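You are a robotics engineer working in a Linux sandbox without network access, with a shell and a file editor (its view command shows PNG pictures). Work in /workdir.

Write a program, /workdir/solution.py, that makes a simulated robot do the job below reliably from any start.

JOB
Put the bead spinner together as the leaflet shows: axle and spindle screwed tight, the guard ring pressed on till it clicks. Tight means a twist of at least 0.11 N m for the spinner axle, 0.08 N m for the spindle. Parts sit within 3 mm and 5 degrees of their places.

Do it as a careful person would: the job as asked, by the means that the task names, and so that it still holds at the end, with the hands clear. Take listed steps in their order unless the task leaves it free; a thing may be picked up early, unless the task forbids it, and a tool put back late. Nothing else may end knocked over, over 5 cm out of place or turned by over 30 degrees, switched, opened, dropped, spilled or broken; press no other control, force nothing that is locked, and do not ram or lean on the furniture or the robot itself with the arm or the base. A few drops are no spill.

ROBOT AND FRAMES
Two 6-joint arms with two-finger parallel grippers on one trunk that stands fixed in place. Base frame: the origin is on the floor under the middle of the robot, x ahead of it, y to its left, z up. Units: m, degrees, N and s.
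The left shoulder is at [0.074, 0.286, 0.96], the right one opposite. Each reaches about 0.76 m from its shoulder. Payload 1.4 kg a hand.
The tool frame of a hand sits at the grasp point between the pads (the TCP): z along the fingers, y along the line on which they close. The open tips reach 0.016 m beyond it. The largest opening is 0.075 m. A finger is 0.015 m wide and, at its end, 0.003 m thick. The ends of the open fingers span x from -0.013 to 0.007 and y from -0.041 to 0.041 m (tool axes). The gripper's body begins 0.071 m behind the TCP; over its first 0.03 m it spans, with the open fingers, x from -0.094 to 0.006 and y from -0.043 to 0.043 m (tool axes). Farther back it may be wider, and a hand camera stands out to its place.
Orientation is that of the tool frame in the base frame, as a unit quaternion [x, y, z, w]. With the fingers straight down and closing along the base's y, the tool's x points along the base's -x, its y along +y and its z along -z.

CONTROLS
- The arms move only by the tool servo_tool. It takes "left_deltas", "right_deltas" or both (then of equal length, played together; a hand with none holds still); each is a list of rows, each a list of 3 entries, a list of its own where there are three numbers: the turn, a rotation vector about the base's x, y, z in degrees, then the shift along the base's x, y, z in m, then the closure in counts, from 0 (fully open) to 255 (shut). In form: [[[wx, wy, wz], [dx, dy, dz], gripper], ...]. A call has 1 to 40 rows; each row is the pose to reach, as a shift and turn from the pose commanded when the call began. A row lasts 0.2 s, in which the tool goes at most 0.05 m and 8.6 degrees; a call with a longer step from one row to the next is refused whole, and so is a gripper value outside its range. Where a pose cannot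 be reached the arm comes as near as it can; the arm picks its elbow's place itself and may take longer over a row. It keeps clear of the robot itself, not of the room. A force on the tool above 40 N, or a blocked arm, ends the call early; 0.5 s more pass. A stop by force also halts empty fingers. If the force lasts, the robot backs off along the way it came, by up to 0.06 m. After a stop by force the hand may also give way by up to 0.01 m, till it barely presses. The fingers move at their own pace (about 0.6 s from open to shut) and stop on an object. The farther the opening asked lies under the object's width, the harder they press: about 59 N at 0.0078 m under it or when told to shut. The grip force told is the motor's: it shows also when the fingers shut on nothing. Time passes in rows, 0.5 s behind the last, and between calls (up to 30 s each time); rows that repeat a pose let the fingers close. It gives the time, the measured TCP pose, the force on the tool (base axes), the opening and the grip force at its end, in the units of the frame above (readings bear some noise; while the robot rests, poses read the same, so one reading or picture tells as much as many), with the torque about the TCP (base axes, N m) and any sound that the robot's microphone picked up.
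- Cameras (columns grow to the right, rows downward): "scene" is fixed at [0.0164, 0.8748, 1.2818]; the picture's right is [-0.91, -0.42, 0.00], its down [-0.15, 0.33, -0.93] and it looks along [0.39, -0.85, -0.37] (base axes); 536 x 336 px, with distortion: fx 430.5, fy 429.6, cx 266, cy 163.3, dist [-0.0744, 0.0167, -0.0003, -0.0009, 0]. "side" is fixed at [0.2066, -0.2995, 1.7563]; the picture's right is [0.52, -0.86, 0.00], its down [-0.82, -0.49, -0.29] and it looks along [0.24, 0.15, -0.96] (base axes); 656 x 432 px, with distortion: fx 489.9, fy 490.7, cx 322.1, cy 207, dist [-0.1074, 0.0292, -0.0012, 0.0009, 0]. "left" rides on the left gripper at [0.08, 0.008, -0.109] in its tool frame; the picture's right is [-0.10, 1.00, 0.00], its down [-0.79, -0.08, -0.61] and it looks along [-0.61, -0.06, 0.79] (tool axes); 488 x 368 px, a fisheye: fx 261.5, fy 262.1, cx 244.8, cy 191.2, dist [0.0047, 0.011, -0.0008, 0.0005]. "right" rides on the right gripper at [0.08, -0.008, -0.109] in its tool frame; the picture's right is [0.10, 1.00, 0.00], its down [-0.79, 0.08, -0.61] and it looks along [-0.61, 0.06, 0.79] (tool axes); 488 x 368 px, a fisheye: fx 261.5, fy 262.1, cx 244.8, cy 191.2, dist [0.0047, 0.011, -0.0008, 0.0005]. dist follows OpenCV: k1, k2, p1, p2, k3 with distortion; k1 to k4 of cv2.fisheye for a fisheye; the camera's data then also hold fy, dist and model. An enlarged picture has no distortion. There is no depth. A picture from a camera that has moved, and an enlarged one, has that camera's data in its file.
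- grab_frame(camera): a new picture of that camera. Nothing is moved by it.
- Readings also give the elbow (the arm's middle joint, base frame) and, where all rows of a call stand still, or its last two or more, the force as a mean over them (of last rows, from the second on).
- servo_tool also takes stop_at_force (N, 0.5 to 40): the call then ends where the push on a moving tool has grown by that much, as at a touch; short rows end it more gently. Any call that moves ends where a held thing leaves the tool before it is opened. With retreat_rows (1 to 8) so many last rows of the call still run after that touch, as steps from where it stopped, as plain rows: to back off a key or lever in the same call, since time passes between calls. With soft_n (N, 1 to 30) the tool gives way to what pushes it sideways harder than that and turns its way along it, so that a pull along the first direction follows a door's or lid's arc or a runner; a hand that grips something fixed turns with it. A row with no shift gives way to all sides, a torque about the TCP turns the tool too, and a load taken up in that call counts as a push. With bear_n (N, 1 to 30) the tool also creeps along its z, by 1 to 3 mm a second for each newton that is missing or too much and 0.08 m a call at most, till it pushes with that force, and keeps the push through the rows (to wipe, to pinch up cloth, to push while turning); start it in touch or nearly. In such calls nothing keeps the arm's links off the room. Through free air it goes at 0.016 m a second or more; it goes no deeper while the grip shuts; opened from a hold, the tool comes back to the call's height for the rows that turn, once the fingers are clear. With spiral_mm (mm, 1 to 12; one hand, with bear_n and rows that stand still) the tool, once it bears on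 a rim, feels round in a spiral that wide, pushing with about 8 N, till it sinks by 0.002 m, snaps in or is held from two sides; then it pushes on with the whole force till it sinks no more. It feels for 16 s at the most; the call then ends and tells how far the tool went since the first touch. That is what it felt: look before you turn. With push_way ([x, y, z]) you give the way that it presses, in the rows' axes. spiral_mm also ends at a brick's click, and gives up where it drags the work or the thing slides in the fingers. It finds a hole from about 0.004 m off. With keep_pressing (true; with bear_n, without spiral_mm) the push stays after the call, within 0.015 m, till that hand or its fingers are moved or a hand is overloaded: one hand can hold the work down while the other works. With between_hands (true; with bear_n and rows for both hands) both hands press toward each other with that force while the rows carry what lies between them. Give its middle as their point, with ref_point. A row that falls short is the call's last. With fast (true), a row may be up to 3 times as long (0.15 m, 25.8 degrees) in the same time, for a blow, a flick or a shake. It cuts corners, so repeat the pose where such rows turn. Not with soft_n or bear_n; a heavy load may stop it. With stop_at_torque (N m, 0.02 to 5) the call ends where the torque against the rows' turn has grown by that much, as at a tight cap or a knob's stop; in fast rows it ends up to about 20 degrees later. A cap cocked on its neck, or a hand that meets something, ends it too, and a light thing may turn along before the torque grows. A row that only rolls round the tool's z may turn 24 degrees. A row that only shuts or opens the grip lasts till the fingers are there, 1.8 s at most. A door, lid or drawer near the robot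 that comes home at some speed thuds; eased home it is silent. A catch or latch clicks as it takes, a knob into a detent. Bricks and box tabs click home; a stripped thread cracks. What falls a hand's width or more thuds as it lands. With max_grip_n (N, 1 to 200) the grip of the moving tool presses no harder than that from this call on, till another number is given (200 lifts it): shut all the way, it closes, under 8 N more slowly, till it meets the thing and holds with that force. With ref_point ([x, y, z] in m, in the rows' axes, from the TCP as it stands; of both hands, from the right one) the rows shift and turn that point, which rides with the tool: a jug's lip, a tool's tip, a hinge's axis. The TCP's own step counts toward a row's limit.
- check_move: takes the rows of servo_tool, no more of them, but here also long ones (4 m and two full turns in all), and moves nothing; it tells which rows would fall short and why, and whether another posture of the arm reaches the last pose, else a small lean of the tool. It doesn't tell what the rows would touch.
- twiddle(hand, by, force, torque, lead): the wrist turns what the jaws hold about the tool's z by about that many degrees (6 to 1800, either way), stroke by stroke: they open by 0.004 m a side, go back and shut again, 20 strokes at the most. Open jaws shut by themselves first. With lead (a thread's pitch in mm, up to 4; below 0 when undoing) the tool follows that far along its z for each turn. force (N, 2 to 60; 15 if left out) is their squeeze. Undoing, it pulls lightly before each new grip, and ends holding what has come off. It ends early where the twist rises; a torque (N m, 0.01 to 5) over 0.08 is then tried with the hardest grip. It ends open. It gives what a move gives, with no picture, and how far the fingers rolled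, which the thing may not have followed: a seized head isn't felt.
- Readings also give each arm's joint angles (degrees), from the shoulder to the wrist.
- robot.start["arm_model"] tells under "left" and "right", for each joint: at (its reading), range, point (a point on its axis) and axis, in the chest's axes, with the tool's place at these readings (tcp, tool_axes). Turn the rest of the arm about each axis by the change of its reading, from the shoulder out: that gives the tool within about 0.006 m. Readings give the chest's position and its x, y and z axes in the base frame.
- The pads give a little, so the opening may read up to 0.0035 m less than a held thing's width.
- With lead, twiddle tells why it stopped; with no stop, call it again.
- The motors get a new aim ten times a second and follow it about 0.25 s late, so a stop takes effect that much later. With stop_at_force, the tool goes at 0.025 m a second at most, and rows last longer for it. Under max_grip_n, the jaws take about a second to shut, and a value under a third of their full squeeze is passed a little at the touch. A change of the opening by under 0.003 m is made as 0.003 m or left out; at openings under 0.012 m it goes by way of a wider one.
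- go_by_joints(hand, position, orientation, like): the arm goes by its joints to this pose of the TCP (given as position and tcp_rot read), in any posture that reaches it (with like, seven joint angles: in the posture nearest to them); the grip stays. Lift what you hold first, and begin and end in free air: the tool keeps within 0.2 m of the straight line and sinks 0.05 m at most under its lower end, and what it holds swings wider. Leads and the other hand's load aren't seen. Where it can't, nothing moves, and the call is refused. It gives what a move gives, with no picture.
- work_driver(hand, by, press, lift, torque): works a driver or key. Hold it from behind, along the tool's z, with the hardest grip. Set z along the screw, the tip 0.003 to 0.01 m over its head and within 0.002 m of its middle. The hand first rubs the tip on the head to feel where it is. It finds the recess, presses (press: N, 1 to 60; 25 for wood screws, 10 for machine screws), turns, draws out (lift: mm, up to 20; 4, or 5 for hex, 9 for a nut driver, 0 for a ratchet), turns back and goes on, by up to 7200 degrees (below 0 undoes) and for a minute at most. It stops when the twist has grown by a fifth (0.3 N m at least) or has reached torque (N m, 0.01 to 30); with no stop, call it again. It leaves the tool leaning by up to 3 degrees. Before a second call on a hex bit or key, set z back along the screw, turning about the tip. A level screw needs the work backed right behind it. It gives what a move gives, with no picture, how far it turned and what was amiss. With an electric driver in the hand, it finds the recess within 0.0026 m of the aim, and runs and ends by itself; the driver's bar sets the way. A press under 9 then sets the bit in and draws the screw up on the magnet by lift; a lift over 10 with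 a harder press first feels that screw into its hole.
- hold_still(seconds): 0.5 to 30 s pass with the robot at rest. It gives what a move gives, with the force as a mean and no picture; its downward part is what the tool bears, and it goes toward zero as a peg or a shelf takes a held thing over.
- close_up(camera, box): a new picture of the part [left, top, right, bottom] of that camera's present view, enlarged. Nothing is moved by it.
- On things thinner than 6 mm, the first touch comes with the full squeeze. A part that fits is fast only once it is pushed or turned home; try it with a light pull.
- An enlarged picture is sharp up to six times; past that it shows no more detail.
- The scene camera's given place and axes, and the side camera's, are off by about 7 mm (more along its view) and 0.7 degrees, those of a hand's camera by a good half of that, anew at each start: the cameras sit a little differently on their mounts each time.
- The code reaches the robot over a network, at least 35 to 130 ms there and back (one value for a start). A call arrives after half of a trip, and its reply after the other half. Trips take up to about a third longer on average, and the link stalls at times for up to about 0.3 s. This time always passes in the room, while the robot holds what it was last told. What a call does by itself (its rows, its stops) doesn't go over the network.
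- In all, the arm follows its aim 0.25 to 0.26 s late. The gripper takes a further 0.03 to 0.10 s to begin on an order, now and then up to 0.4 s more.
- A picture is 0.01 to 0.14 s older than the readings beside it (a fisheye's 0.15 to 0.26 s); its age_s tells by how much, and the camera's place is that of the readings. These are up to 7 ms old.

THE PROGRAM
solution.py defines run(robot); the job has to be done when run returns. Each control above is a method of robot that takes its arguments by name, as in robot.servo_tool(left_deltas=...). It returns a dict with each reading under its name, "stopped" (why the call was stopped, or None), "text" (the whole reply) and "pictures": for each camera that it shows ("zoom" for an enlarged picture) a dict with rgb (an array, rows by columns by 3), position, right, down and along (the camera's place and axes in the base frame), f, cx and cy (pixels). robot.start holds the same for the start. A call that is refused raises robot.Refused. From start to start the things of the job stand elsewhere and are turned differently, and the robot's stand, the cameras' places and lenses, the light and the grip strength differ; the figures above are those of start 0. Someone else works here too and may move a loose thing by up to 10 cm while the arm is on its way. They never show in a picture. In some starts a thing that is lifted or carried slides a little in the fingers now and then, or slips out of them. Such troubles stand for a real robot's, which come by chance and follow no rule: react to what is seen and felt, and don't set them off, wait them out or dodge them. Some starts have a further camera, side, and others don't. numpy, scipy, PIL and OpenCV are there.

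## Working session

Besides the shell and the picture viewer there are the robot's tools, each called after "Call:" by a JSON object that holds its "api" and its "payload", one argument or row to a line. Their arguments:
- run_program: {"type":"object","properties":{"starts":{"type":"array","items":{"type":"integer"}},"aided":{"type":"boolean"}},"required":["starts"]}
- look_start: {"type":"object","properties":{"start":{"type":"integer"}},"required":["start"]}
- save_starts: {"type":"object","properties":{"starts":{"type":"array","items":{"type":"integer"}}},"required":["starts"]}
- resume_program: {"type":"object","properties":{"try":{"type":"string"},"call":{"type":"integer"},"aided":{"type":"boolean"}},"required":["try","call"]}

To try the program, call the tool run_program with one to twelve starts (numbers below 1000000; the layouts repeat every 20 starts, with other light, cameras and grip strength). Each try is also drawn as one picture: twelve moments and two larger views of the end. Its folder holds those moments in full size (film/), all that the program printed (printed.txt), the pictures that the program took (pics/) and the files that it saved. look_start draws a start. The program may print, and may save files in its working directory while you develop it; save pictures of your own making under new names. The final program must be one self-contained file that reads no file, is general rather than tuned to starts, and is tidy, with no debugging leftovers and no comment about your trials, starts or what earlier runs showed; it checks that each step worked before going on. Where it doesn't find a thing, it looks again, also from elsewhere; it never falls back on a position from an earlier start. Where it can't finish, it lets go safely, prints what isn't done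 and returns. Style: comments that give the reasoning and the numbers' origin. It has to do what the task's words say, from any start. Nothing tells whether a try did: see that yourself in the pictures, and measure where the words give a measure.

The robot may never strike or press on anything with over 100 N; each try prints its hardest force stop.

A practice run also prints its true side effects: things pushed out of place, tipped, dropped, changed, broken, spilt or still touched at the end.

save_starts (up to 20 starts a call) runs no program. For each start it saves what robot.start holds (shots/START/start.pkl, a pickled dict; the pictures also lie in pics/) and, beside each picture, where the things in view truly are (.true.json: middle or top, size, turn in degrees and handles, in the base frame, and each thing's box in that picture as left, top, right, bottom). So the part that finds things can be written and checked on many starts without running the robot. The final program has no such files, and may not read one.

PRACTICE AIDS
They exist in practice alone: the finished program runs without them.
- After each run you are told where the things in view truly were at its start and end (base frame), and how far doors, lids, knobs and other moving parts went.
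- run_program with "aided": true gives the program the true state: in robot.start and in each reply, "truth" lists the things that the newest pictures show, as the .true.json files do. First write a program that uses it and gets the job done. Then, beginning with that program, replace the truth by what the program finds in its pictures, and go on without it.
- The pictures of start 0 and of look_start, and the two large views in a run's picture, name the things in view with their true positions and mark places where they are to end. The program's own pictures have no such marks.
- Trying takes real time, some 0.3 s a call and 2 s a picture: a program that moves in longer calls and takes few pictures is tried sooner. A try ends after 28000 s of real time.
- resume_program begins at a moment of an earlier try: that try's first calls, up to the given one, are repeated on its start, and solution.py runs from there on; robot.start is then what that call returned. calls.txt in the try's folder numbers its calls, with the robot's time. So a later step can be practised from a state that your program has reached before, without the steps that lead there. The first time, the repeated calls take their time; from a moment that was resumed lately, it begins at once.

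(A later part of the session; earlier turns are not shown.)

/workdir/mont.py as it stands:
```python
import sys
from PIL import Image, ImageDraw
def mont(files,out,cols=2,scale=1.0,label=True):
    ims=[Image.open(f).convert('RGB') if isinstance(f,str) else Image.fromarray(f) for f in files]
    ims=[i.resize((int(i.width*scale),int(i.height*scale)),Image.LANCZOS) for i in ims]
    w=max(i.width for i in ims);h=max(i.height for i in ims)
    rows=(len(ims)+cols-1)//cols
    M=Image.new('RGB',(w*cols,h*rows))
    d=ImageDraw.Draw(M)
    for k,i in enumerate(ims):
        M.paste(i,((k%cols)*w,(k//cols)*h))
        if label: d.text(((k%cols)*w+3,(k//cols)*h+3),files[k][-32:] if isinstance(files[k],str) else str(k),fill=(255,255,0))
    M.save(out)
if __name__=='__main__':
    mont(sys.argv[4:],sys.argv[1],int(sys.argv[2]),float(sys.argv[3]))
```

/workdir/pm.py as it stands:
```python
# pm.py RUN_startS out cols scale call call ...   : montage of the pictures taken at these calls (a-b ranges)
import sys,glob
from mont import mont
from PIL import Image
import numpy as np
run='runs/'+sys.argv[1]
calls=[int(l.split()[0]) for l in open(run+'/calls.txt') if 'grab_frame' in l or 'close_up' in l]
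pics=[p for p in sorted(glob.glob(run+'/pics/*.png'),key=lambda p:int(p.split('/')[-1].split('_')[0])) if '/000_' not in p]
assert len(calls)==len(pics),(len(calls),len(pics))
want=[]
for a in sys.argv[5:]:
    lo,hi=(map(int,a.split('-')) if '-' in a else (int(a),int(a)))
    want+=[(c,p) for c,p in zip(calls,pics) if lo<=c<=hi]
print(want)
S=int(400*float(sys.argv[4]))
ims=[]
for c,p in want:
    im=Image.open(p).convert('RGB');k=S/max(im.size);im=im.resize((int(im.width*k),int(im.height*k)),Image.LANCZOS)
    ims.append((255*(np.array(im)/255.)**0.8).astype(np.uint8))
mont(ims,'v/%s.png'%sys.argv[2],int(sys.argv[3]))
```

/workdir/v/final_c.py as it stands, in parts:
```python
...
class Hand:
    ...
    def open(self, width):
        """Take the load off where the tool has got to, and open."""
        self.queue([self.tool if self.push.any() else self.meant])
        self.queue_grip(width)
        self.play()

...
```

View /workdir/v/a.png

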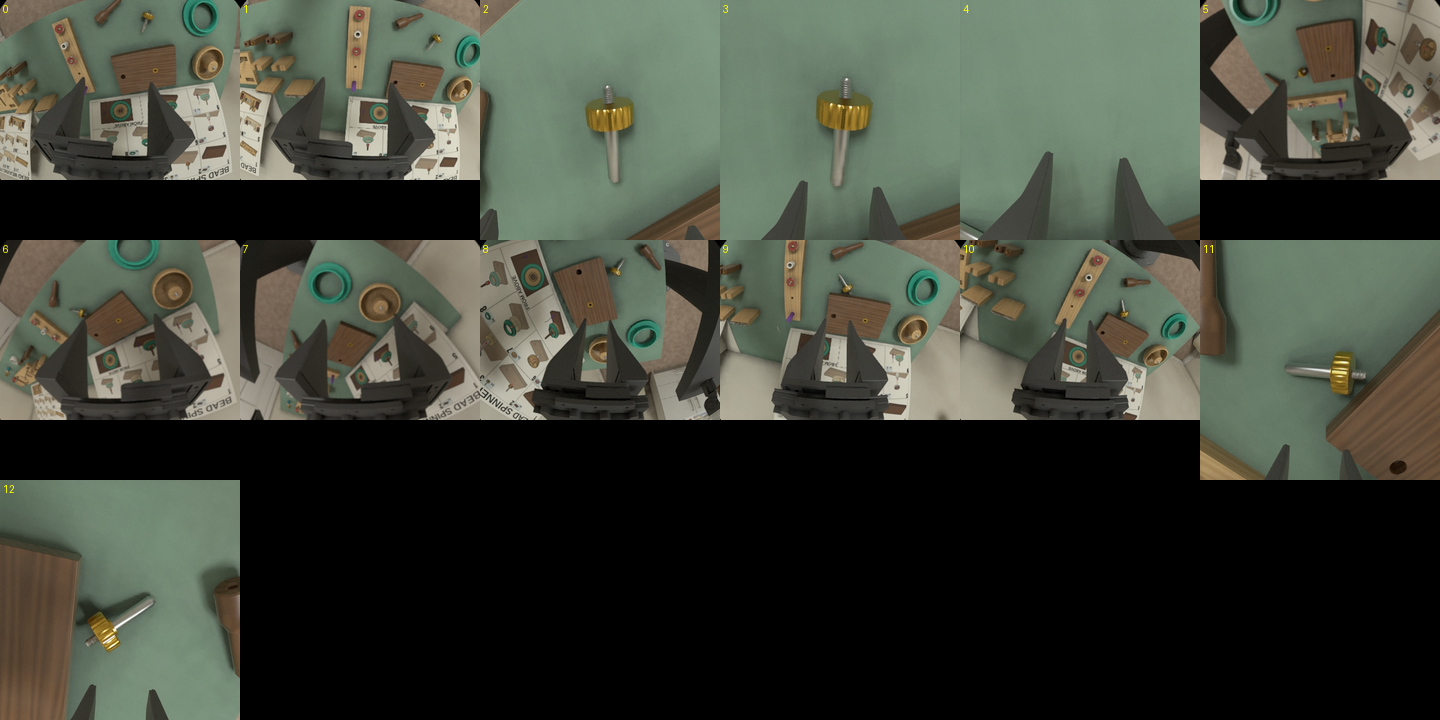

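View /workdir/v/b.png

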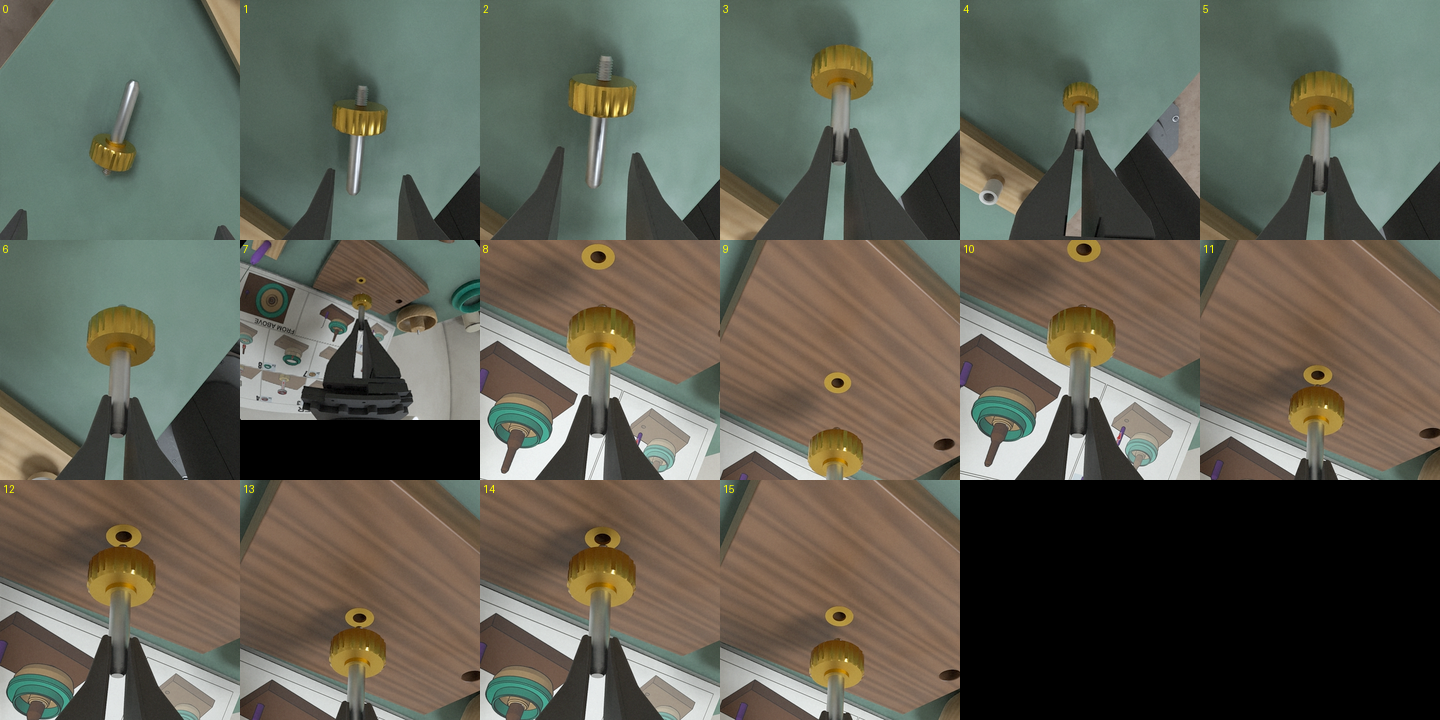

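```bash
cd /workdir; python pm.py 068_start327 a 8 0.5 560-754 | tr -d "'" | sed 's#runs/068_start327/pics/##g' | cut -c1-2500
```

```text
[(562, 613_zoom.png), (565, 617_zoom.png), (572, 624_zoom.png), (576, 628_zoom.png), (583, 635_zoom.png), (588, 640_zoom.png), (595, 647_zoom.png), (600, 652_zoom.png), (607, 659_zoom.png), (611, 663_zoom.png), (617, 670_zoom.png), (619, 672_zoom.png), (625, 678_zoom.png), (629, 682_zoom.png), (631, 684_zoom.png), (633, 686_left.png), (634, 687_zoom.png), (637, 690_zoom.png), (638, 691_zoom.png), (642, 695_zoom.png), (649, 702_zoom.png), (652, 705_zoom.png), (657, 710_zoom.png), (662, 715_zoom.png), (669, 722_zoom.png), (672, 725_zoom.png), (679, 733_zoom.png), (683, 737_zoom.png), (690, 744_left.png), (691, 745_zoom.png), (693, 747_left.png), (694, 748_zoom.png), (696, 750_left.png), (697, 751_zoom.png), (701, 755_zoom.png), (704, 758_zoom.png), (711, 765_left.png), (712, 766_zoom.png), (714, 768_left.png), (715, 769_zoom.png), (719, 774_zoom.png), (722, 777_zoom.png), (729, 784_left.png), (730, 785_zoom.png), (732, 787_left.png), (733, 788_zoom.png), (737, 792_zoom.png), (739, 794_zoom.png), (749, 804_left.png), (750, 805_zoom.png), (752, 807_left.png), (753, 808_zoom.png)]
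```

View /workdir/v/a.png

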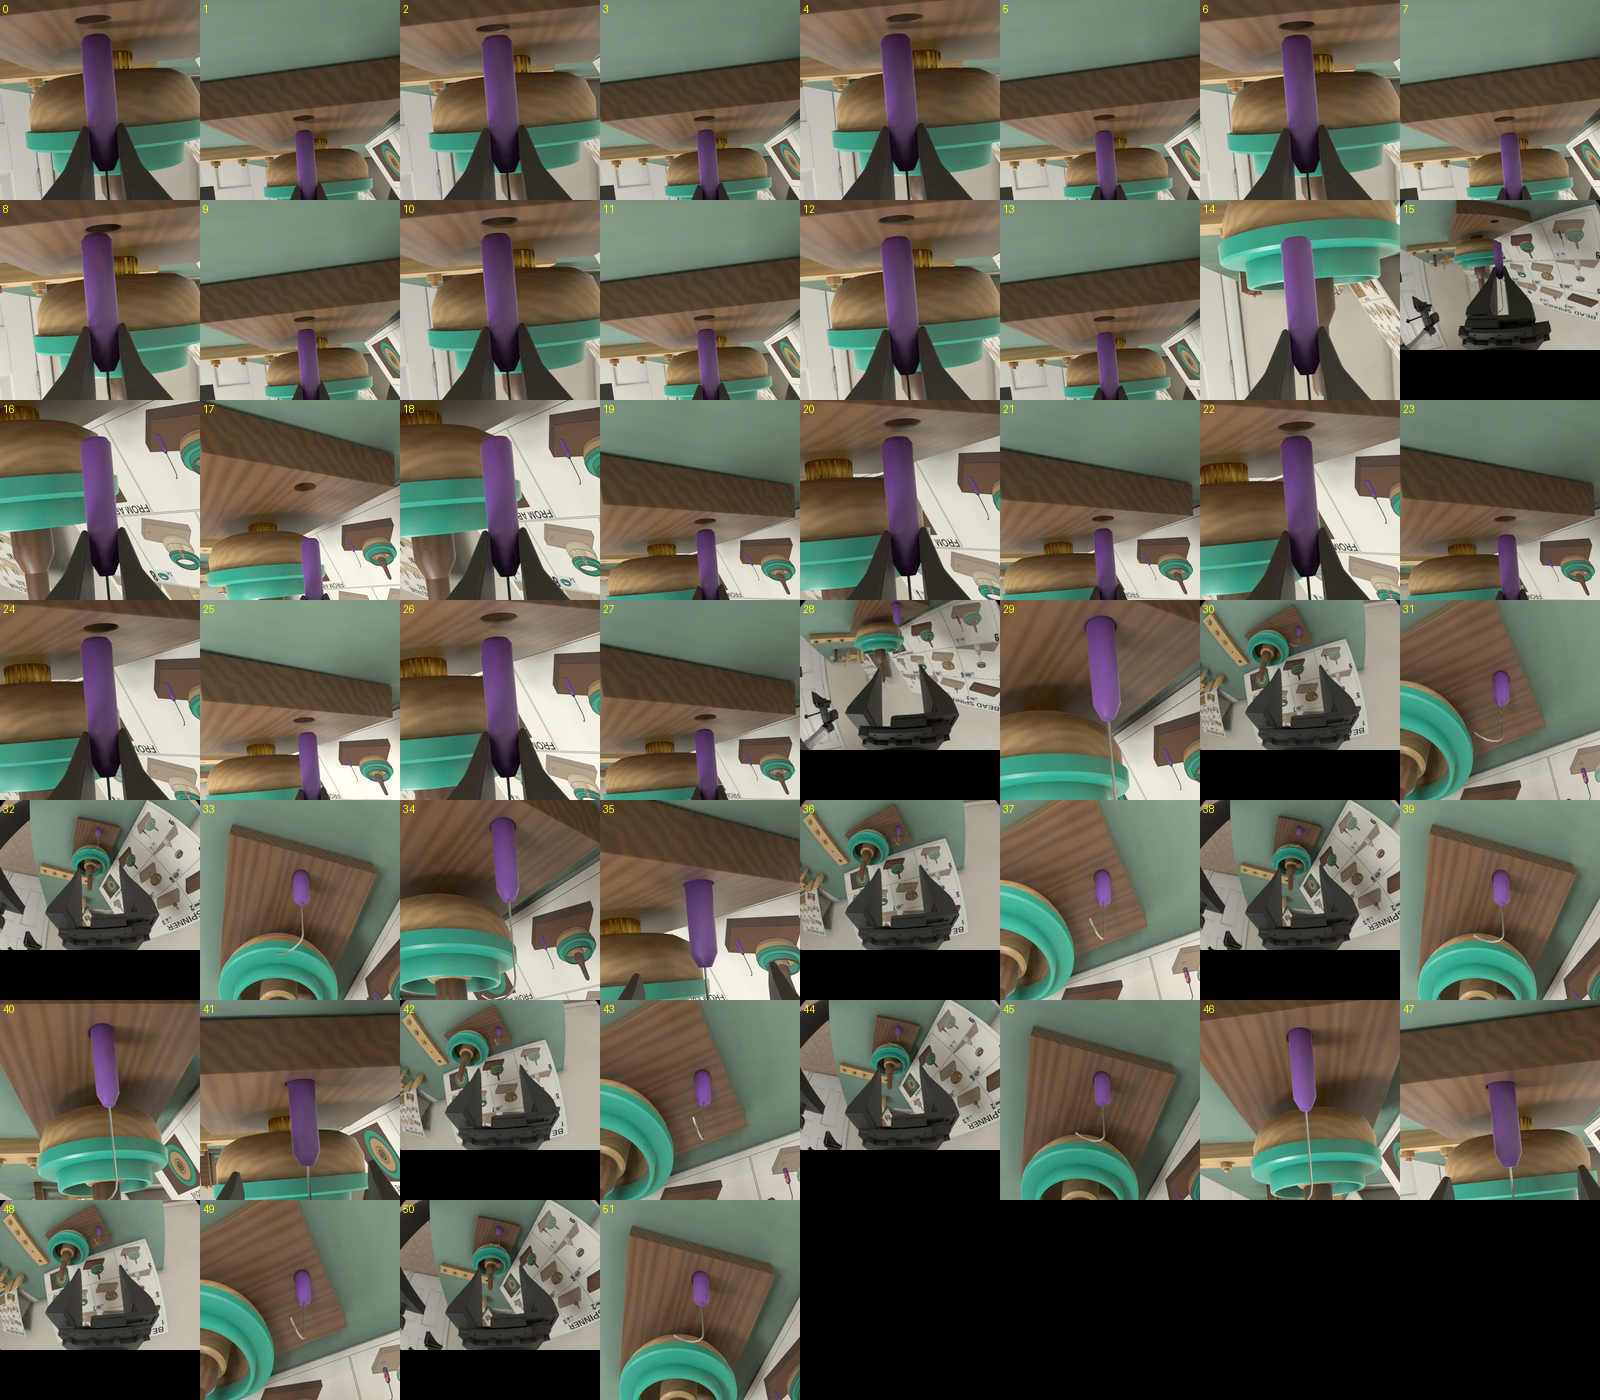

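```bash
cd /workdir; python - <<'EOF'
import glob,re
# a missed try shows as: close_up, n servo, close_up pairs in a long run without grab_frame
for d in sorted(glob.glob('runs/066_*')+glob.glob('runs/068_*')):
    L=[l.split() for l in open(d+'/calls.txt')]
    out=[];n=0;first=None
    for l in L:
        if l[3]=='grab_frame':
            if n>=9: out.append((first,n))
            n=0;first=int(l[0])
        elif l[3]=='close_up': n+=1
    print(d[5:],len(L),out)
EOF
```

```text
066_start312 566 [(466, 10), (500, 12)]
066_start313 661 [(16, 9), (406, 16), (574, 11)]
066_start314 565 [(508, 10)]
066_start315 554 [(486, 10)]
066_start316 636 [(16, 11), (405, 14), (561, 10)]
066_start317 559 [(483, 10)]
066_start318 583 [(505, 11)]
066_start319 699 [(578, 10), (612, 12)]
066_start320 522 [(330, 10), (466, 10)]
066_start321 544 [(473, 10)]
066_start322 1019 [(63, 18), (602, 10), (635, 23), (748, 32)]
066_start323 582 [(16, 9), (524, 10)]
068_start324 578 [(515, 10)]
068_start325 627 [(527, 11)]
068_start326 683 [(406, 13), (616, 10)]
068_start327 754 [(452, 10), (489, 31), (633, 12)]
068_start328 588 [(516, 10)]
068_start329 547 [(61, 10), (487, 10)]
068_start330 622 [(552, 10)]
068_start331 594 [(504, 10), (539, 12)]
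068_start332 703 [(496, 10), (530, 28)]
068_start333 603 [(16, 9), (527, 10)]
068_start334 549 [(496, 10)]
068_start335 564 [(32, 9), (487, 10)]
```

```bash
cd /workdir; python pm.py 068_start332 a 8 0.5 518-680 | tr -d "'" | sed 's#runs/068_start332/pics/##g' | cut -c1-1500; cat dev/raw.py; cat src/c_parts.py | sed -n 1,51p
```

```text
[(519, 570_zoom.png), (523, 574_zoom.png), (525, 576_zoom.png), (530, 581_right.png), (531, 582_zoom.png), (535, 586_zoom.png), (536, 587_zoom.png), (538, 589_zoom.png), (544, 596_zoom.png), (546, 598_zoom.png), (553, 605_zoom.png), (555, 607_zoom.png), (562, 614_zoom.png), (567, 619_zoom.png), (574, 626_zoom.png), (576, 628_zoom.png), (583, 635_zoom.png), (588, 640_zoom.png), (595, 648_zoom.png), (598, 651_zoom.png), (605, 658_zoom.png), (608, 661_zoom.png), (613, 666_zoom.png), (618, 671_zoom.png), (625, 678_zoom.png), (630, 683_zoom.png), (637, 690_zoom.png), (642, 695_zoom.png), (648, 702_zoom.png), (652, 706_zoom.png), (660, 714_zoom.png), (663, 717_zoom.png), (672, 726_right.png), (673, 727_zoom.png), (675, 729_right.png), (676, 730_zoom.png), (679, 733_left.png), (680, 734_zoom.png)]
exec(open('/workdir/dev/off.py').read())
import json
from PIL import Image
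def rawpic(path):
    d=json.load(open(path[:-4]+'.json'));d['rgb']=np.array(Image.open(path).convert('RGB'));return d
def rawview(run,name,opening=0.03,side=None):
    side=side or name.split('_')[1]
    s=rawpic('runs/%s/pics/000_%s.png'%(run,side));p=rawpic('runs/%s/pics/%s.png'%(run,name))
    y=1 if side=='left' else -1
    mount=camera_pose(dict(position=[0.08,0.008*y,-0.109],right=[-0.1*y,1,0],down=[-0.79,-0.08*y,-0.61],along=[-0.61,-0.06*y,0.79]))
    return View(p,table_tint(s['rgb']),camera_pose(p)@inv(mount),mount,opening)
@functools.cache
def true_mount(run,side):
    v0=rawview(run,'000_'+side,0.0751,side);given=v0.mount
    best=max((Fit(View(v0.lens,v0.tint,np.eye(4),given,None),Fingers(0.0751),pose(depth*unit(-given[:3,3])),spread(4*MM,0.3)) for depth in (0,-5*MM,5*MM)),key=lambda f:f.support)
    return inv(best.pose)@given
def callview(run,call,side,opening):
    calls=[int(l.split()[0]) for l in open('runs/%s/calls.txt'%run) if 'grab_frame' in l or 'close_up' in l]
    pics=[p for p in sorted(glob.glob('runs/%s/pics/*.png'%run),key=lambda p:int(p.split('/')[-1].split('_')[0])) if '/000_' not in p]
    v=rawview(run,os.path.basename(pics[calls.index(call)])[:-4],opening,side)
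    return View(v.lens,v.tint,v.tool,true_mount(run,side),opening)


# ---------------------------------------------------------------- the parts

# Sizes in mm, as measured in enlarged pictures of the parts.
GREY, BRASS, DARK, PALE = "grey", "brass", "dark wood", "pale wood"
FOOT = Block((162, 116, 20.5), DARK, [(-23, 7.25, BRASS), (63, 6.5, None)])
NEEDLE_HOLE = np.array([63, 0, 20.5]) * MM
AXLE_IN_HOLE = NEEDLE_HOLE - 8.5 * MM * Z          # it then stands on its collar
RACK = Block((216, 44, 15), PALE)
PEG = Lathe([(0, 0, GREY), (4, 0, GREY), (4, 30, GREY), (0, 30, GREY)])
PEGS = np.array([-90, -48, -6]) * MM
AXLE = Lathe([(0, 0, GREY), (2.5, 0, GREY), (3, 0.6, GREY), (3, 8.5, BRASS), (11.5, 8.5, BRASS),
              (13, 9.4, BRASS), (13, 17.6, BRASS), (12, 19.8, BRASS), (6, 19.8, BRASS),
              (6, 22, BRASS), (3.85, 22, GREY), (3.85, 51.8, GREY), (2.3, 54.2, GREY), (0, 54.2, GREY)])
SPINDLE = Lathe([(0, 0, DARK), (11.4, 0, DARK), (12, 0.6, DARK), (12, 19.8, DARK), (7, 30.2, DARK),
                 (5.9, 67.8, DARK), (3.9, 72, DARK), (0, 72, DARK)])
BEARING = Lathe([(4.2, 0, GREY), (10.4, 0, GREY), (11, 0.6, GREY), (11, 6.4, GREY), (10.4, 7, GREY),
                 (9.36, 7, "red"), (5.93, 7, GREY), (4.2, 7, GREY)])
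SLEEVE = Lathe([(4.2, 0, GREY), (7, 0, GREY), (7, 16, GREY), (4.7, 16, GREY), (4.2, 15.5, GREY)])
BOWL = Lathe([(r, z, PALE) for r, z in ((0, 0), (34, 0), (44.8, 5.3), (48.7, 13.3), (50, 17), (50, 33.8),
                                        (49.2, 34.6), (46.6, 34.6), (45.8, 33.8), (45.8, 20), (30, 8),
                                        (17, 8), (17, 46.8), (15.3, 48.5))]
             + [(2.9, 48.5, GREY), (2.9, 58.4, GREY), (2.3, 59, GREY), (0, 59, GREY)])
RING = Lathe([(r, z, "teal") for r, z in ((50.5, 0), (53.5, 0), (53.5, 8.9), (52.2, 10.4), (39.5, 12),
                                          (39.5, 23.9), (35.9, 23.9), (35.9, 6.2), (50.5, 6.6))])
NEEDLE = Lathe([(r, z, "purple") for r, z in ((0, 0), (5, 0), (6, 1.6), (6, 44.4), (3.1, 50.5), (0, 50.5))])
# The needle's wire rises from the handle and bends toward +x through two fifths of a circle.
STEM = np.arange(52.4, 92)[:, None] * Z * MM
HOOK = np.array([(10.9, 0, 91.8) - 10.9 * rot(Y, a) @ X for a in range(5, 146, 5)]) * MM


class Fingers:
    """The outline of both fingertips as their own camera sees it, in the tool frame."""

    # From the back of one finger over its end to the swept edge of its pad; y from the pad.
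    CORNERS = np.array([(7, 13.05, -30), (7, 6.44, -14), (7, 3.99, 0), (7, 2.38, 9), (7, 1.16, 15.3),
                        (7, 0, 15.3), (-5.3, 0, 15.3), (-12.76, 0, 8), (-22.63, 0, -5),
                        (-30.63, 0, -18)]) * MM
    middle, size = np.zeros(3), 0.09

    def __init__(self, opening):
        self.opening = opening

    def outline(self, eye, step):
        pieces = []
        for side in (1, -1):
            corners = (self.CORNERS + self.opening / 2 * Y) * [1, side, 1]
            for a, b in zip(corners, corners[1:]):
                pieces.append((*line(a, b, side * unit(np.cross(b - a, eye - a)), step), GREY))
        return joined(pieces)
```

View /workdir/v/a.png

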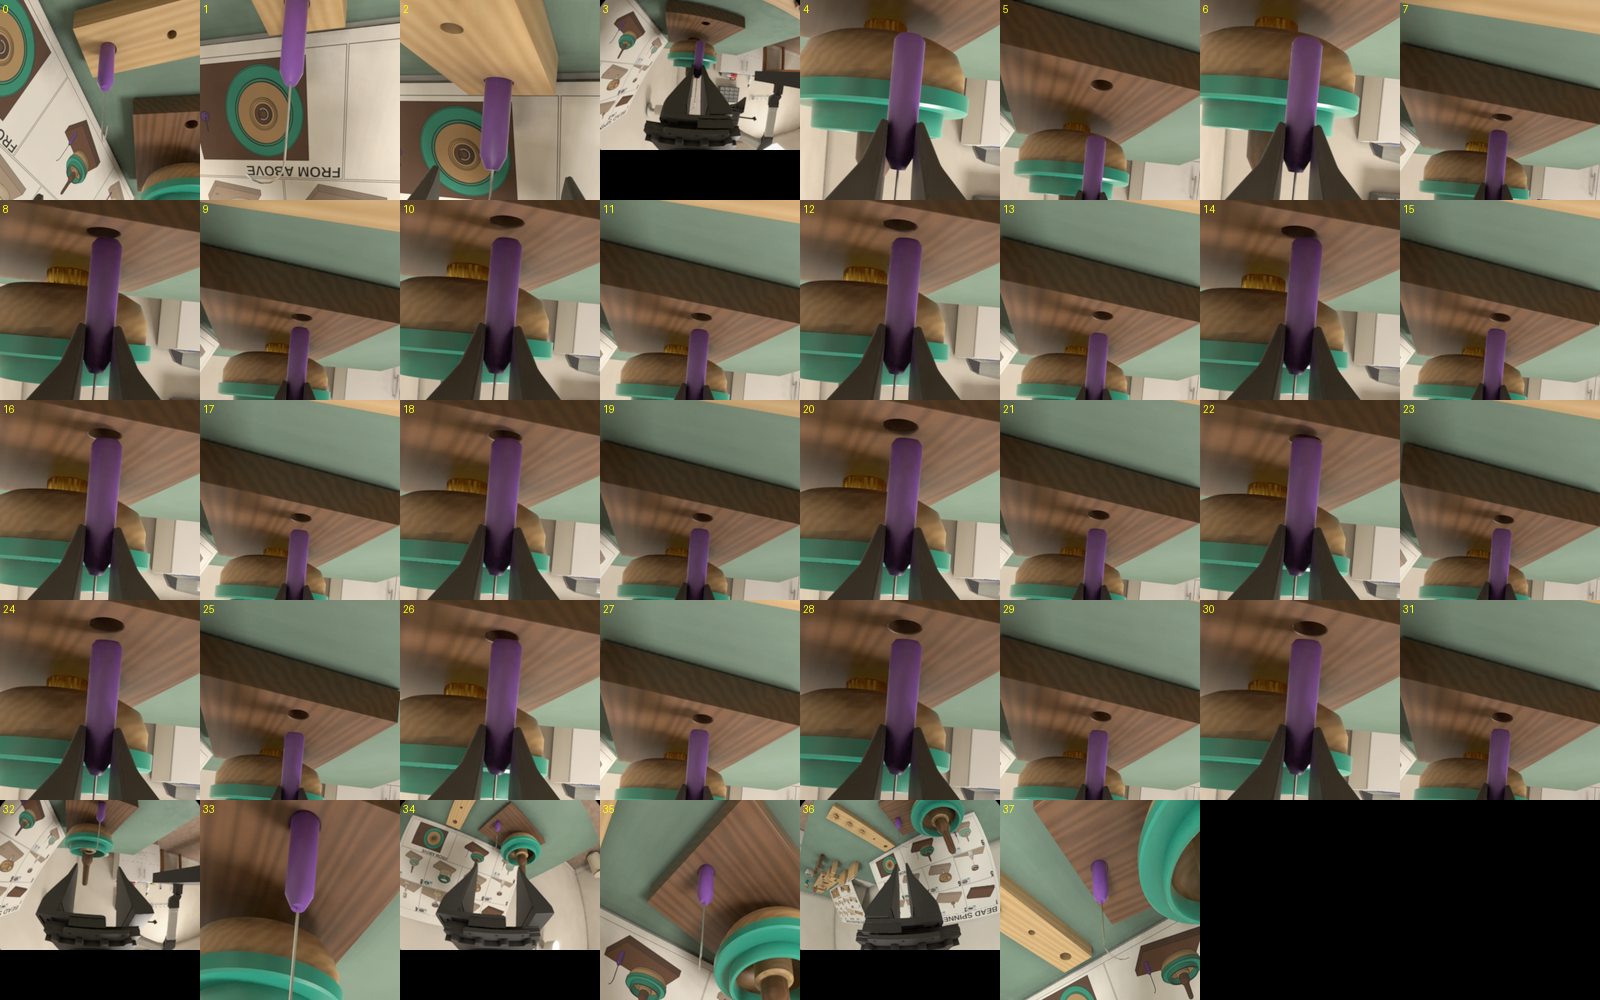

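```bash
cd /workdir; cat dev/off.py; sed -n 1,382p src/b_vision.py
```

```text
# offline helpers
import glob,sys,os,pickle
sys.path.insert(0,'/workdir');os.chdir('/workdir')
for f in sorted(glob.glob('/workdir/src/[a-z]_*.py'))+['/workdir/dev/lab.py']: exec(compile(open(f).read(),f,'exec'))
from mont import mont
def viewof(e): return View(e['lens'],e['tint'],e['tool'],e['mount'],e['opening'])
def refit(path):
    e=restore(path);return Fit(viewof(e),e['shape'],e['guess'],e['spread'],e['covers'])


# ---------------------------------------------------------------- pictures

# Colours are told by log(red / green) and log(blue / green), counted from the table's green.
# That takes out shade, exposure and each camera's cast. Given: the middle and the spread.
COLOURS = {"table": (0.0, 0.0, 0.08, 0.10), "grey": (0.24, 0.10, 0.11, 0.14),
           "dark wood": (0.57, -0.10, 0.18, 0.20), "pale wood": (0.50, -0.27, 0.13, 0.19),
           "brass": (0.50, -1.10, 0.22, 0.45), "red": (1.35, 0.05, 0.35, 0.25),
           "purple": (0.70, 0.85, 0.25, 0.35), "teal": (-1.15, -0.03, 0.50, 0.22)}


def likeness(features, colour):
    a, b, spread_a, spread_b = COLOURS[colour]
    d = ((features[..., 0] - a) / spread_a) ** 2 + ((features[..., 1] - b) / spread_b) ** 2
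    return 1 / (1 + (d / 2.5) ** 2)


def chroma(rgb):
    """The two colour ratios and, weighted low because shadows change it, the brightness."""
    log = np.log(rgb + 4)
    return np.dstack([log[..., 0] - log[..., 1], log[..., 2] - log[..., 1], 0.25 * log.mean(2)])


def table_tint(rgb):
    c = chroma(cv2.GaussianBlur(rgb.astype(np.float32), (0, 0), 1))
    green = (c[..., 0] < -0.06) & (c[..., 0] > -0.5) & (rgb[..., 1] > 50)
    return np.float32([*np.median(c[green][:, :2], axis=0), 0])


def sample(image, uv, border=cv2.BORDER_REPLICATE):
    """Values at pixel places of shape (rows, columns, 2)."""
    return cv2.remap(image, uv.astype(np.float32), None, cv2.INTER_LINEAR, borderMode=border)


def camera_pose(picture):
    axes = np.c_[picture["right"], picture["down"], picture["along"]]
    return pose(picture["position"], Rotation.from_matrix(axes).as_matrix())


def to_pixels(lens, p):
    """Pixels of points in the camera's frame, for a fisheye picture or an enlarged one."""
    if lens.get("model") == "fisheye":
        r = np.hypot(p[..., 0], p[..., 1]) + 1e-12
        t = np.arctan2(r, p[..., 2])
        scale = t * np.polyval([*lens["dist"][::-1], 1], t * t) / r
    else:
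        scale = 1 / np.maximum(p[..., 2], 1e-3)
    return (p[..., :2] * (scale[..., None] * [lens["f"], lens.get("fy", lens["f"])])
            + [lens["cx"], lens["cy"]])


class View:
    """A hand camera's picture, with where camera and fingers were."""

    def __init__(self, picture, tint, tool, mount, opening):
        self.lens, self.tool, self.mount, self.opening = picture, tool, mount, opening
        self.rgb = cv2.GaussianBlur(picture["rgb"].astype(np.float32), (0, 0), 0.7)
        self.tint, self.features = tint, chroma(self.rgb) - tint
        self.size = np.array(self.rgb.shape[1::-1])

    @property
    def camera(self):
        return self.tool @ self.mount

    def pixels(self, points):
        return to_pixels(self.lens, carry(inv(self.camera), points))

    def pixel_size(self, point):
        return np.linalg.norm(point - self.camera[:3, 3]) / self.lens["f"]

    def without(self, things):
        """A mask of the picture that is 0 where these things, as (shape, pose), are."""
        mask = np.ones(self.rgb.shape[:2], np.uint8)
        for shape, place in things:
            hull = cv2.convexHull(np.int32(self.pixels(carry(place, shape.surface(5 * MM)[0]))))
            cv2.fillConvexPoly(mask, hull, 0)
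        return cv2.erode(mask, np.ones((9, 9)))

    def shows(self, points, margin=1 * MM):
        """Whether points are in the picture and not behind the hand's own fingers."""
        uv = self.pixels(points)
        inside = ((uv > 3) & (uv < self.size - 4)).all(-1)
        if self.opening is None:
            return inside
        eye = self.mount[:3, 3]
        rays = carry(inv(self.tool), points) - eye
        length = np.linalg.norm(rays, axis=-1, keepdims=True)
        steps = np.minimum(np.arange(0.08, 0.2, 2 * MM), length - 2 * margin)
        walk = eye + unit(rays)[:, None] * steps[..., None]
        return inside & ~in_gripper(walk, self.opening, margin).any(1)


# ---------------------------------------------------------------- shapes and their outlines

def circle(centre, radius, step):
    """Points of a level circle, the way along it and the way outward."""
    a = np.linspace(0, 2 * np.pi, max(12, int(2 * np.pi * radius / step)), endpoint=False)
    out = np.c_[np.cos(a), np.sin(a), 0 * a]
    return centre + radius * out, np.cross(Z, out), out


def line(a, b, out, step):
    n = max(1, round(np.linalg.norm(b - a) / step))
    s = (np.arange(n)[:, None] + 0.5) / n
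    return a + s * (b - a), np.tile(unit(b - a), (n, 1)), np.tile(out, (n, 1))


def box(low, high, step):
    """Points all over the faces of a box."""
    p = np.stack(np.meshgrid(*(np.linspace(a, b, int((b - a) / step) + 2) for a, b in zip(low, high))), -1)
    return p[(np.isclose(p, low) | np.isclose(p, high)).any(-1)]


def joined(pieces):
    """One list of points, ways along, ways out and colours from such pieces."""
    return (*(np.vstack([piece[k] for piece in pieces]) for k in range(3)),
            np.concatenate([[piece[3]] * len(piece[0]) for piece in pieces]))


class Lathe:
    """A turned part. Its section is a list of (radius, height, colour of the face that follows)
    in mm, running anticlockwise."""

    def __init__(self, section):
        self.section = np.array([row[:2] for row in section]) * MM
        self.colours = [row[2] for row in section]
        self.radius, self.height = self.section.max(0)
        self.middle = self.height / 2 * Z
        self.size = np.hypot(2 * self.radius, self.height)
        self.solid = np.zeros((1100, 600), np.uint8)     # the section in cells of 0.1 mm
        cv2.fillPoly(self.solid, [np.int32(np.round(self.section * 1e4)) + [0, 1]], 1)

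    @functools.cache
    def surface(self, step):
        """Points all over the part, and their colours."""
        rings = [(*circle(z * Z, r, step), colour)
                 for a, b, colour in zip(self.section, np.roll(self.section, -1, 0), self.colours)
                 for r, z in np.linspace(a, b, int(np.hypot(*(b - a)) / step) + 1, endpoint=False)]
        return joined(rings)[::3]

    def holds(self, p):
        r = np.clip(np.hypot(p[..., 0], p[..., 1]) * 1e4 + 0.5, 0, 599).astype(int)
        return self.solid[np.clip(p[..., 2] * 1e4 + 1.5, 0, 1099).astype(int), r] > 0

    def hides(self, points, eye):
        """Whether the part lies between these points and the eye."""
        way = unit(eye - points)
        first = np.maximum(((self.middle - points) * way).sum(1) - self.size / 2, 0)
        steps = first[:, None] + np.arange(0, self.size, 0.7 * MM)
        return self.holds(points[:, None] + way[:, None] * steps[..., None]).any(1)

    def outline(self, eye, step):
        """The edges at which the part hides what is behind it, seen from the eye."""
        ends = np.roll(self.section, -1, axis=0)
        normals = unit((ends - self.section)[:, ::-1] * [1, -1])
        reach, side = np.hypot(*eye[:2]), np.arctan2(eye[1], eye[0])
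        pieces = []
        for i, ((r, z), (r2, z2), (nr, nz)) in enumerate(zip(self.section, ends, normals)):
            if r > 0 and np.cross(np.r_[normals[i - 1], 0], [nr, nz, 0])[2] > 0.01:
                p, along, out = circle(z * Z, r, step)
                before, after = (n[0] * out + n[1] * Z for n in normals[[i - 1, i]])
                facing = [((eye - p) * n).sum(1) > 0 for n in (before, after)]
                for k in (0, 1):
                    edge = facing[k] & ~facing[1 - k]
                    pieces.append((p[edge], along[edge], unit(before + after)[edge],
                                   self.colours[i - 1 + k]))
            elif self.colours[i] != self.colours[i - 1] and min(nz, normals[i - 1, 1]) > 0.99:
                pieces.append((*circle(z * Z, r, step), self.colours[i]))
            grazing = nr * r - nz * (eye[2] - z)
            if nr > 0 and abs(grazing) < nr * reach:
                for a in side + np.array([-1, 1]) * np.arccos(grazing / (nr * reach)):
                    out = np.array([np.cos(a), np.sin(a), 0])
                    pieces.append((*line(r * out + z * Z, r2 * out + z2 * Z, nr * out + nz * Z,
                                         step), self.colours[i]))
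        p, along, out, colours = joined([piece for piece in pieces if len(piece[0])])
        seen = ~self.hides(p + 0.3 * MM * out + 0.5 * MM * unit(eye - p), eye)
        return p[seen], along[seen], out[seen], colours[seen]


class Stack:
    """Turned parts on one axis, given as (part, height of its lower end)."""

    def __init__(self, members):
        self.members = members
        self.height = max(shape.height + z for shape, z in members)
        self.middle = self.height / 2 * Z
        self.size = np.hypot(2 * max(shape.radius for shape, _ in members), self.height)

    def hides(self, points, eye):
        return np.any([shape.hides(points - z * Z, eye - z * Z) for shape, z in self.members], axis=0)

    def outline(self, eye, step):
        p, along, out, colours = (np.concatenate(column) for column in zip(*(
            (p + z * Z, *rest) for shape, z in self.members
            for p, *rest in [shape.outline(eye - z * Z, step)])))
        seen = ~self.hides(p + 0.3 * MM * out + 0.5 * MM * unit(eye - p), eye)
        return p[seen], along[seen], out[seen], colours[seen]


class Block:
    """A board that stands on z = 0. Marks are circles (x, radius, colour) on its top's middle
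    line; one without a colour is a hole."""

    def __init__(self, size, colour, marks=()):
        self.half, self.colour, self.colours, self.marks = np.array(size) * MM / 2, colour, [colour], marks
        self.height, self.middle = 2 * self.half[2], self.half[2] * Z
        self.size = 2 * np.linalg.norm(self.half)

    @functools.cache
    def surface(self, step):
        p = box(self.middle - self.half, self.middle + self.half, step)
        colours = np.full(len(p), self.colour)
        for x, r, colour in self.marks:
            colours[np.linalg.norm(p - [x * MM, 0, self.height], axis=1) < r * MM] = colour or self.colour
        return p, colours

    def hides(self, points, eye):
        ends = (self.middle + [-self.half, self.half] - points[:, None]) / (eye - points + 1e-12)[:, None]
        return np.maximum(ends.min(1).max(1), 0) < ends.max(1).min(1)

    def outline(self, eye, step):
        pieces = []
        for a, way in itertools.product((0, 1), (-1, 1)):
            out, run = way * np.eye(3)[a], self.half * np.eye(3)[1 - a]
            low = out * self.half
            # A side in shadow hides its lower edge, so the upper one counts too; where the side
            # shows so narrow that the two could be mistaken for each other, neither does.
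            shown = self.height * np.sin(np.arctan2((eye - low) @ out, eye[2])) / step
            if not 0.3 < shown < 1:
                top = low + self.height * Z
                pieces.append((*line(top - run, top + run, out + Z, step), self.colour))
            if shown >= 1:
                pieces.append((*line(low - run, low + run, out - Z, step), self.colour))
        for x, r, colour in self.marks:
            p, along, out = circle(np.array([x * MM, 0, self.height]), r * MM, step / 2)
            pieces.append((p, along, out, colour) if colour else (p, along, -out, self.colour))
        return joined(pieces)


def hidden(points, eye, things):
    """Whether any of these things, as (shape, pose), lies between the points and the eye."""
    behind = np.zeros(len(points), bool)
    for shape, place in things:
        behind |= shape.hides(carry(inv(place), points), carry(inv(place), eye))
    return behind


# ---------------------------------------------------------------- fitting a shape to a picture

class Fit:
    """The pose at which a shape's outline lies on the edges of a picture.

    It begins at a guess whose spread (m and degrees, as a covariance) tells how far off it may
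    be. Support is the share of the outline that met an edge; surprise is how far from the guess
    it ends, in spreads."""

    def __init__(self, view, shape, guess, spread, covers=()):
        self.view, self.shape, self.guess, self.covers = view, shape, guess, covers
        self.pose, self.support, self.count = guess, 0.0, 0
        self.prior, self.information = np.linalg.inv(spread), np.zeros((6, 6))
        self.pixel = pixel = view.pixel_size(carry(guess, shape.middle))
        self.step = max(4 * pixel, shape.size / 70)
        shift, turn = np.sqrt(np.diag(spread)).reshape(2, 3).max(1)
        reach = np.clip(2.5 * shift / pixel, 6, 120)
        span = np.clip(max(reach / 2, np.radians(turn) * shape.size / pixel), 6, 30)
        if reach > 12:
            self.slide(reach)
        for span in (span, span, max(5, span / 2)):
            self.search(int(span))
        for span in (4, 3, 3):
            self.refine(span)
        off = difference(guess, self.pose)
        self.surprise = np.sqrt(off @ self.prior @ off)

    def outline(self):
        """The visible outline: points, their pixels, outward normals there, and colours."""
        eye, r = self.view.camera[:3, 3], self.pose[:3, :3]
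        p, along, out, colours = self.shape.outline(carry(inv(self.pose), eye), self.step)
        p = carry(self.pose, p)
        seen = self.view.shows(p) & ~hidden(p, eye, self.covers)
        p, along, out = p[seen], along[seen] @ r.T, out[seen] @ r.T
        uv = self.view.pixels(p)
        normal = unit(self.view.pixels(p + 1e-5 * along) - uv)[:, ::-1] * [1, -1]
        normal *= np.sign(((self.view.pixels(p + 1e-5 * out) - uv) * normal).sum(1))[:, None]
        return p, uv, normal, colours[seen]

    def slopes(self, p, uv, normal):
        """How far each outline point moves outward, in pixels, as the pose changes."""
        slope = np.stack([((self.view.pixels(p + 1e-5 * e) - uv) * normal).sum(1) * 1e5
                          for e in np.eye(3)], 1)
        return np.c_[slope, np.cross(p - self.pose[:3, 3], slope) * np.pi / 180]

    def contrast(self, uv, normal, colours, gap):
        """How well places look like an edge with the part's colour inside and another outside."""
        inner = sample(self.view.features, uv - gap * normal[:, None])
        outer = sample(self.view.features, uv + gap * normal[:, None])
        strength = np.linalg.norm(inner - outer, axis=2)
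        strength /= np.hypot(strength, 0.25)
        for colour in set(colours):
            rows = colours == colour
            strength[rows] *= likeness(inner[rows], colour) * (1 - 0.5 * likeness(outer[rows], colour))
        return strength

    def slide(self, reach):
        """Try the outline all over the part of the picture where it may be."""
        p, uv, normal, colours = self.outline()
        if len(p) < 8:
            return
        pitch = max(1.5, reach / 20)
        line_of = np.arange(-reach, reach + 0.1, pitch)
        shifts = np.stack(np.meshgrid(line_of, line_of), -1).reshape(-1, 2)
        score = self.contrast(uv[:, None] + shifts, normal, colours, pitch + 1)
        score = score.mean(0) * (1 - 0.2 * (shifts ** 2).sum(1) / reach ** 2)
        # The likeliest change of the pose that brings about the best shift in the picture.
        middle = p.mean(0)
        slope = self.slopes(np.array([middle] * 2), self.view.pixels(middle), np.eye(2))
        self.pose = moved(self.pose, np.linalg.solve(self.prior + slope.T @ slope,
                                                     slope.T @ shifts[score.argmax()]))

    def search(self, span):
        """Draw many small sets of edges near the outline, and keep the pose of the set that
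        the rest of the outline agrees with best."""
        p, uv, normal, colours = self.outline()
        if len(p) < 8:
            return
        s = np.arange(-span, span + 1.0)
        profile = self.contrast(uv[:, None] + normal[:, None] * s[:, None], normal, colours, 2)
        peaks = profile * (profile >= cv2.dilate(profile, np.ones((1, 5))))
        chance = peaks.ravel().astype(float) ** 3 + 1e-12
        point, offset = np.divmod(np.random.default_rng(0).choice(
            chance.size, (600, 7), p=chance / chance.sum()), len(s))
        slope, off = self.slopes(p, uv, normal), difference(self.guess, self.pose)
        rows = slope[point].transpose(0, 2, 1)
        steps = np.linalg.solve(rows @ slope[point] + self.prior,
                                rows @ s[offset][..., None] - (self.prior @ off)[:, None])[..., 0]
        steps[0] = 0
        near = np.pad(cv2.GaussianBlur(peaks, (7, 1), 1.3), ((0, 0), (1, 1))) / 0.31
        met = near[np.arange(len(p)), np.clip(np.round(steps @ slope.T) + span + 1, 0,
                                              len(s) + 1).astype(int)]
        doubt = (((steps + off) @ self.prior) * (steps + off)).sum(1)
        self.pose = moved(self.pose, steps[(met.mean(1) - 0.002 * doubt).argmax()])

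    def edges(self, uv, normal, colours, span):
        """For each outline point, the distance along its normal to the best edge, if any."""
        s = np.arange(-span, span + 0.1, 0.5)
        strength = self.contrast(uv[:, None] + normal[:, None] * s[:, None], normal, colours, 2)
        best = (strength * (1 - 0.4 * (s / span) ** 2)).argmax(1)
        # Ratios of colours pull an edge toward its darker side, so it is placed by the plain values.
        s = s[best, None] + np.arange(-2.5, 2.6, 0.5)
        at = uv[:, None] + normal[:, None] * s[..., None]
        slope = ((sample(self.view.rgb, at + 0.75 * normal[:, None])
                  - sample(self.view.rgb, at - 0.75 * normal[:, None])) ** 2).sum(2) ** 2 + 1e-9
        return (slope * s).sum(1) / slope.sum(1), strength[np.arange(len(uv)), best] > 0.12

    def refine(self, span):
        """Draw the outline onto the nearest edges; those that stay far off count less and less."""
        p, uv, normal, colours = self.outline()
        self.count, self.support = len(p), 0.0
        if len(p) < 8:
            return
        gap, found = self.edges(uv, normal, colours, span)
        slope = self.slopes(p, uv, normal)
        off, step = difference(self.guess, self.pose), np.zeros(6)
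        # Edges are good to half a pixel and the shapes to 0.12 mm. Neighbours share their errors,
        # so the whole outline counts as 50 measurements.
        worth = 50 / max(50, len(p)) / (0.5 ** 2 + (0.12 * MM / self.pixel) ** 2)
        for scale in (span, span / 2, span / 3, span / 4, span / 4):
            weight = worth * found / (1 + ((gap - slope @ step) / scale) ** 2) ** 2
            self.information = slope.T @ (weight[:, None] * slope)
            step = np.linalg.solve(self.information + self.prior,
                                   slope.T @ (weight * gap) - self.prior @ off)
        self.pose = moved(self.pose, step)
        self.support = np.mean(found & (np.abs(gap - slope @ step) < 1.3))


def spread(shift, turn, axes=np.eye(3), lever=np.zeros(3)):
    """The covariance of a pose that is so far off (m, degrees) along and about these axes. The
    lever runs from the point that it turns about to its origin."""
    both = np.kron(np.eye(2), axes)
    both[:3, 3:] = np.cross(axes.T, lever).T * np.pi / 180
    return both @ np.diag(np.r_[np.broadcast_to(shift, 3), np.broadcast_to(turn, 3)] ** 2) @ both.T
```

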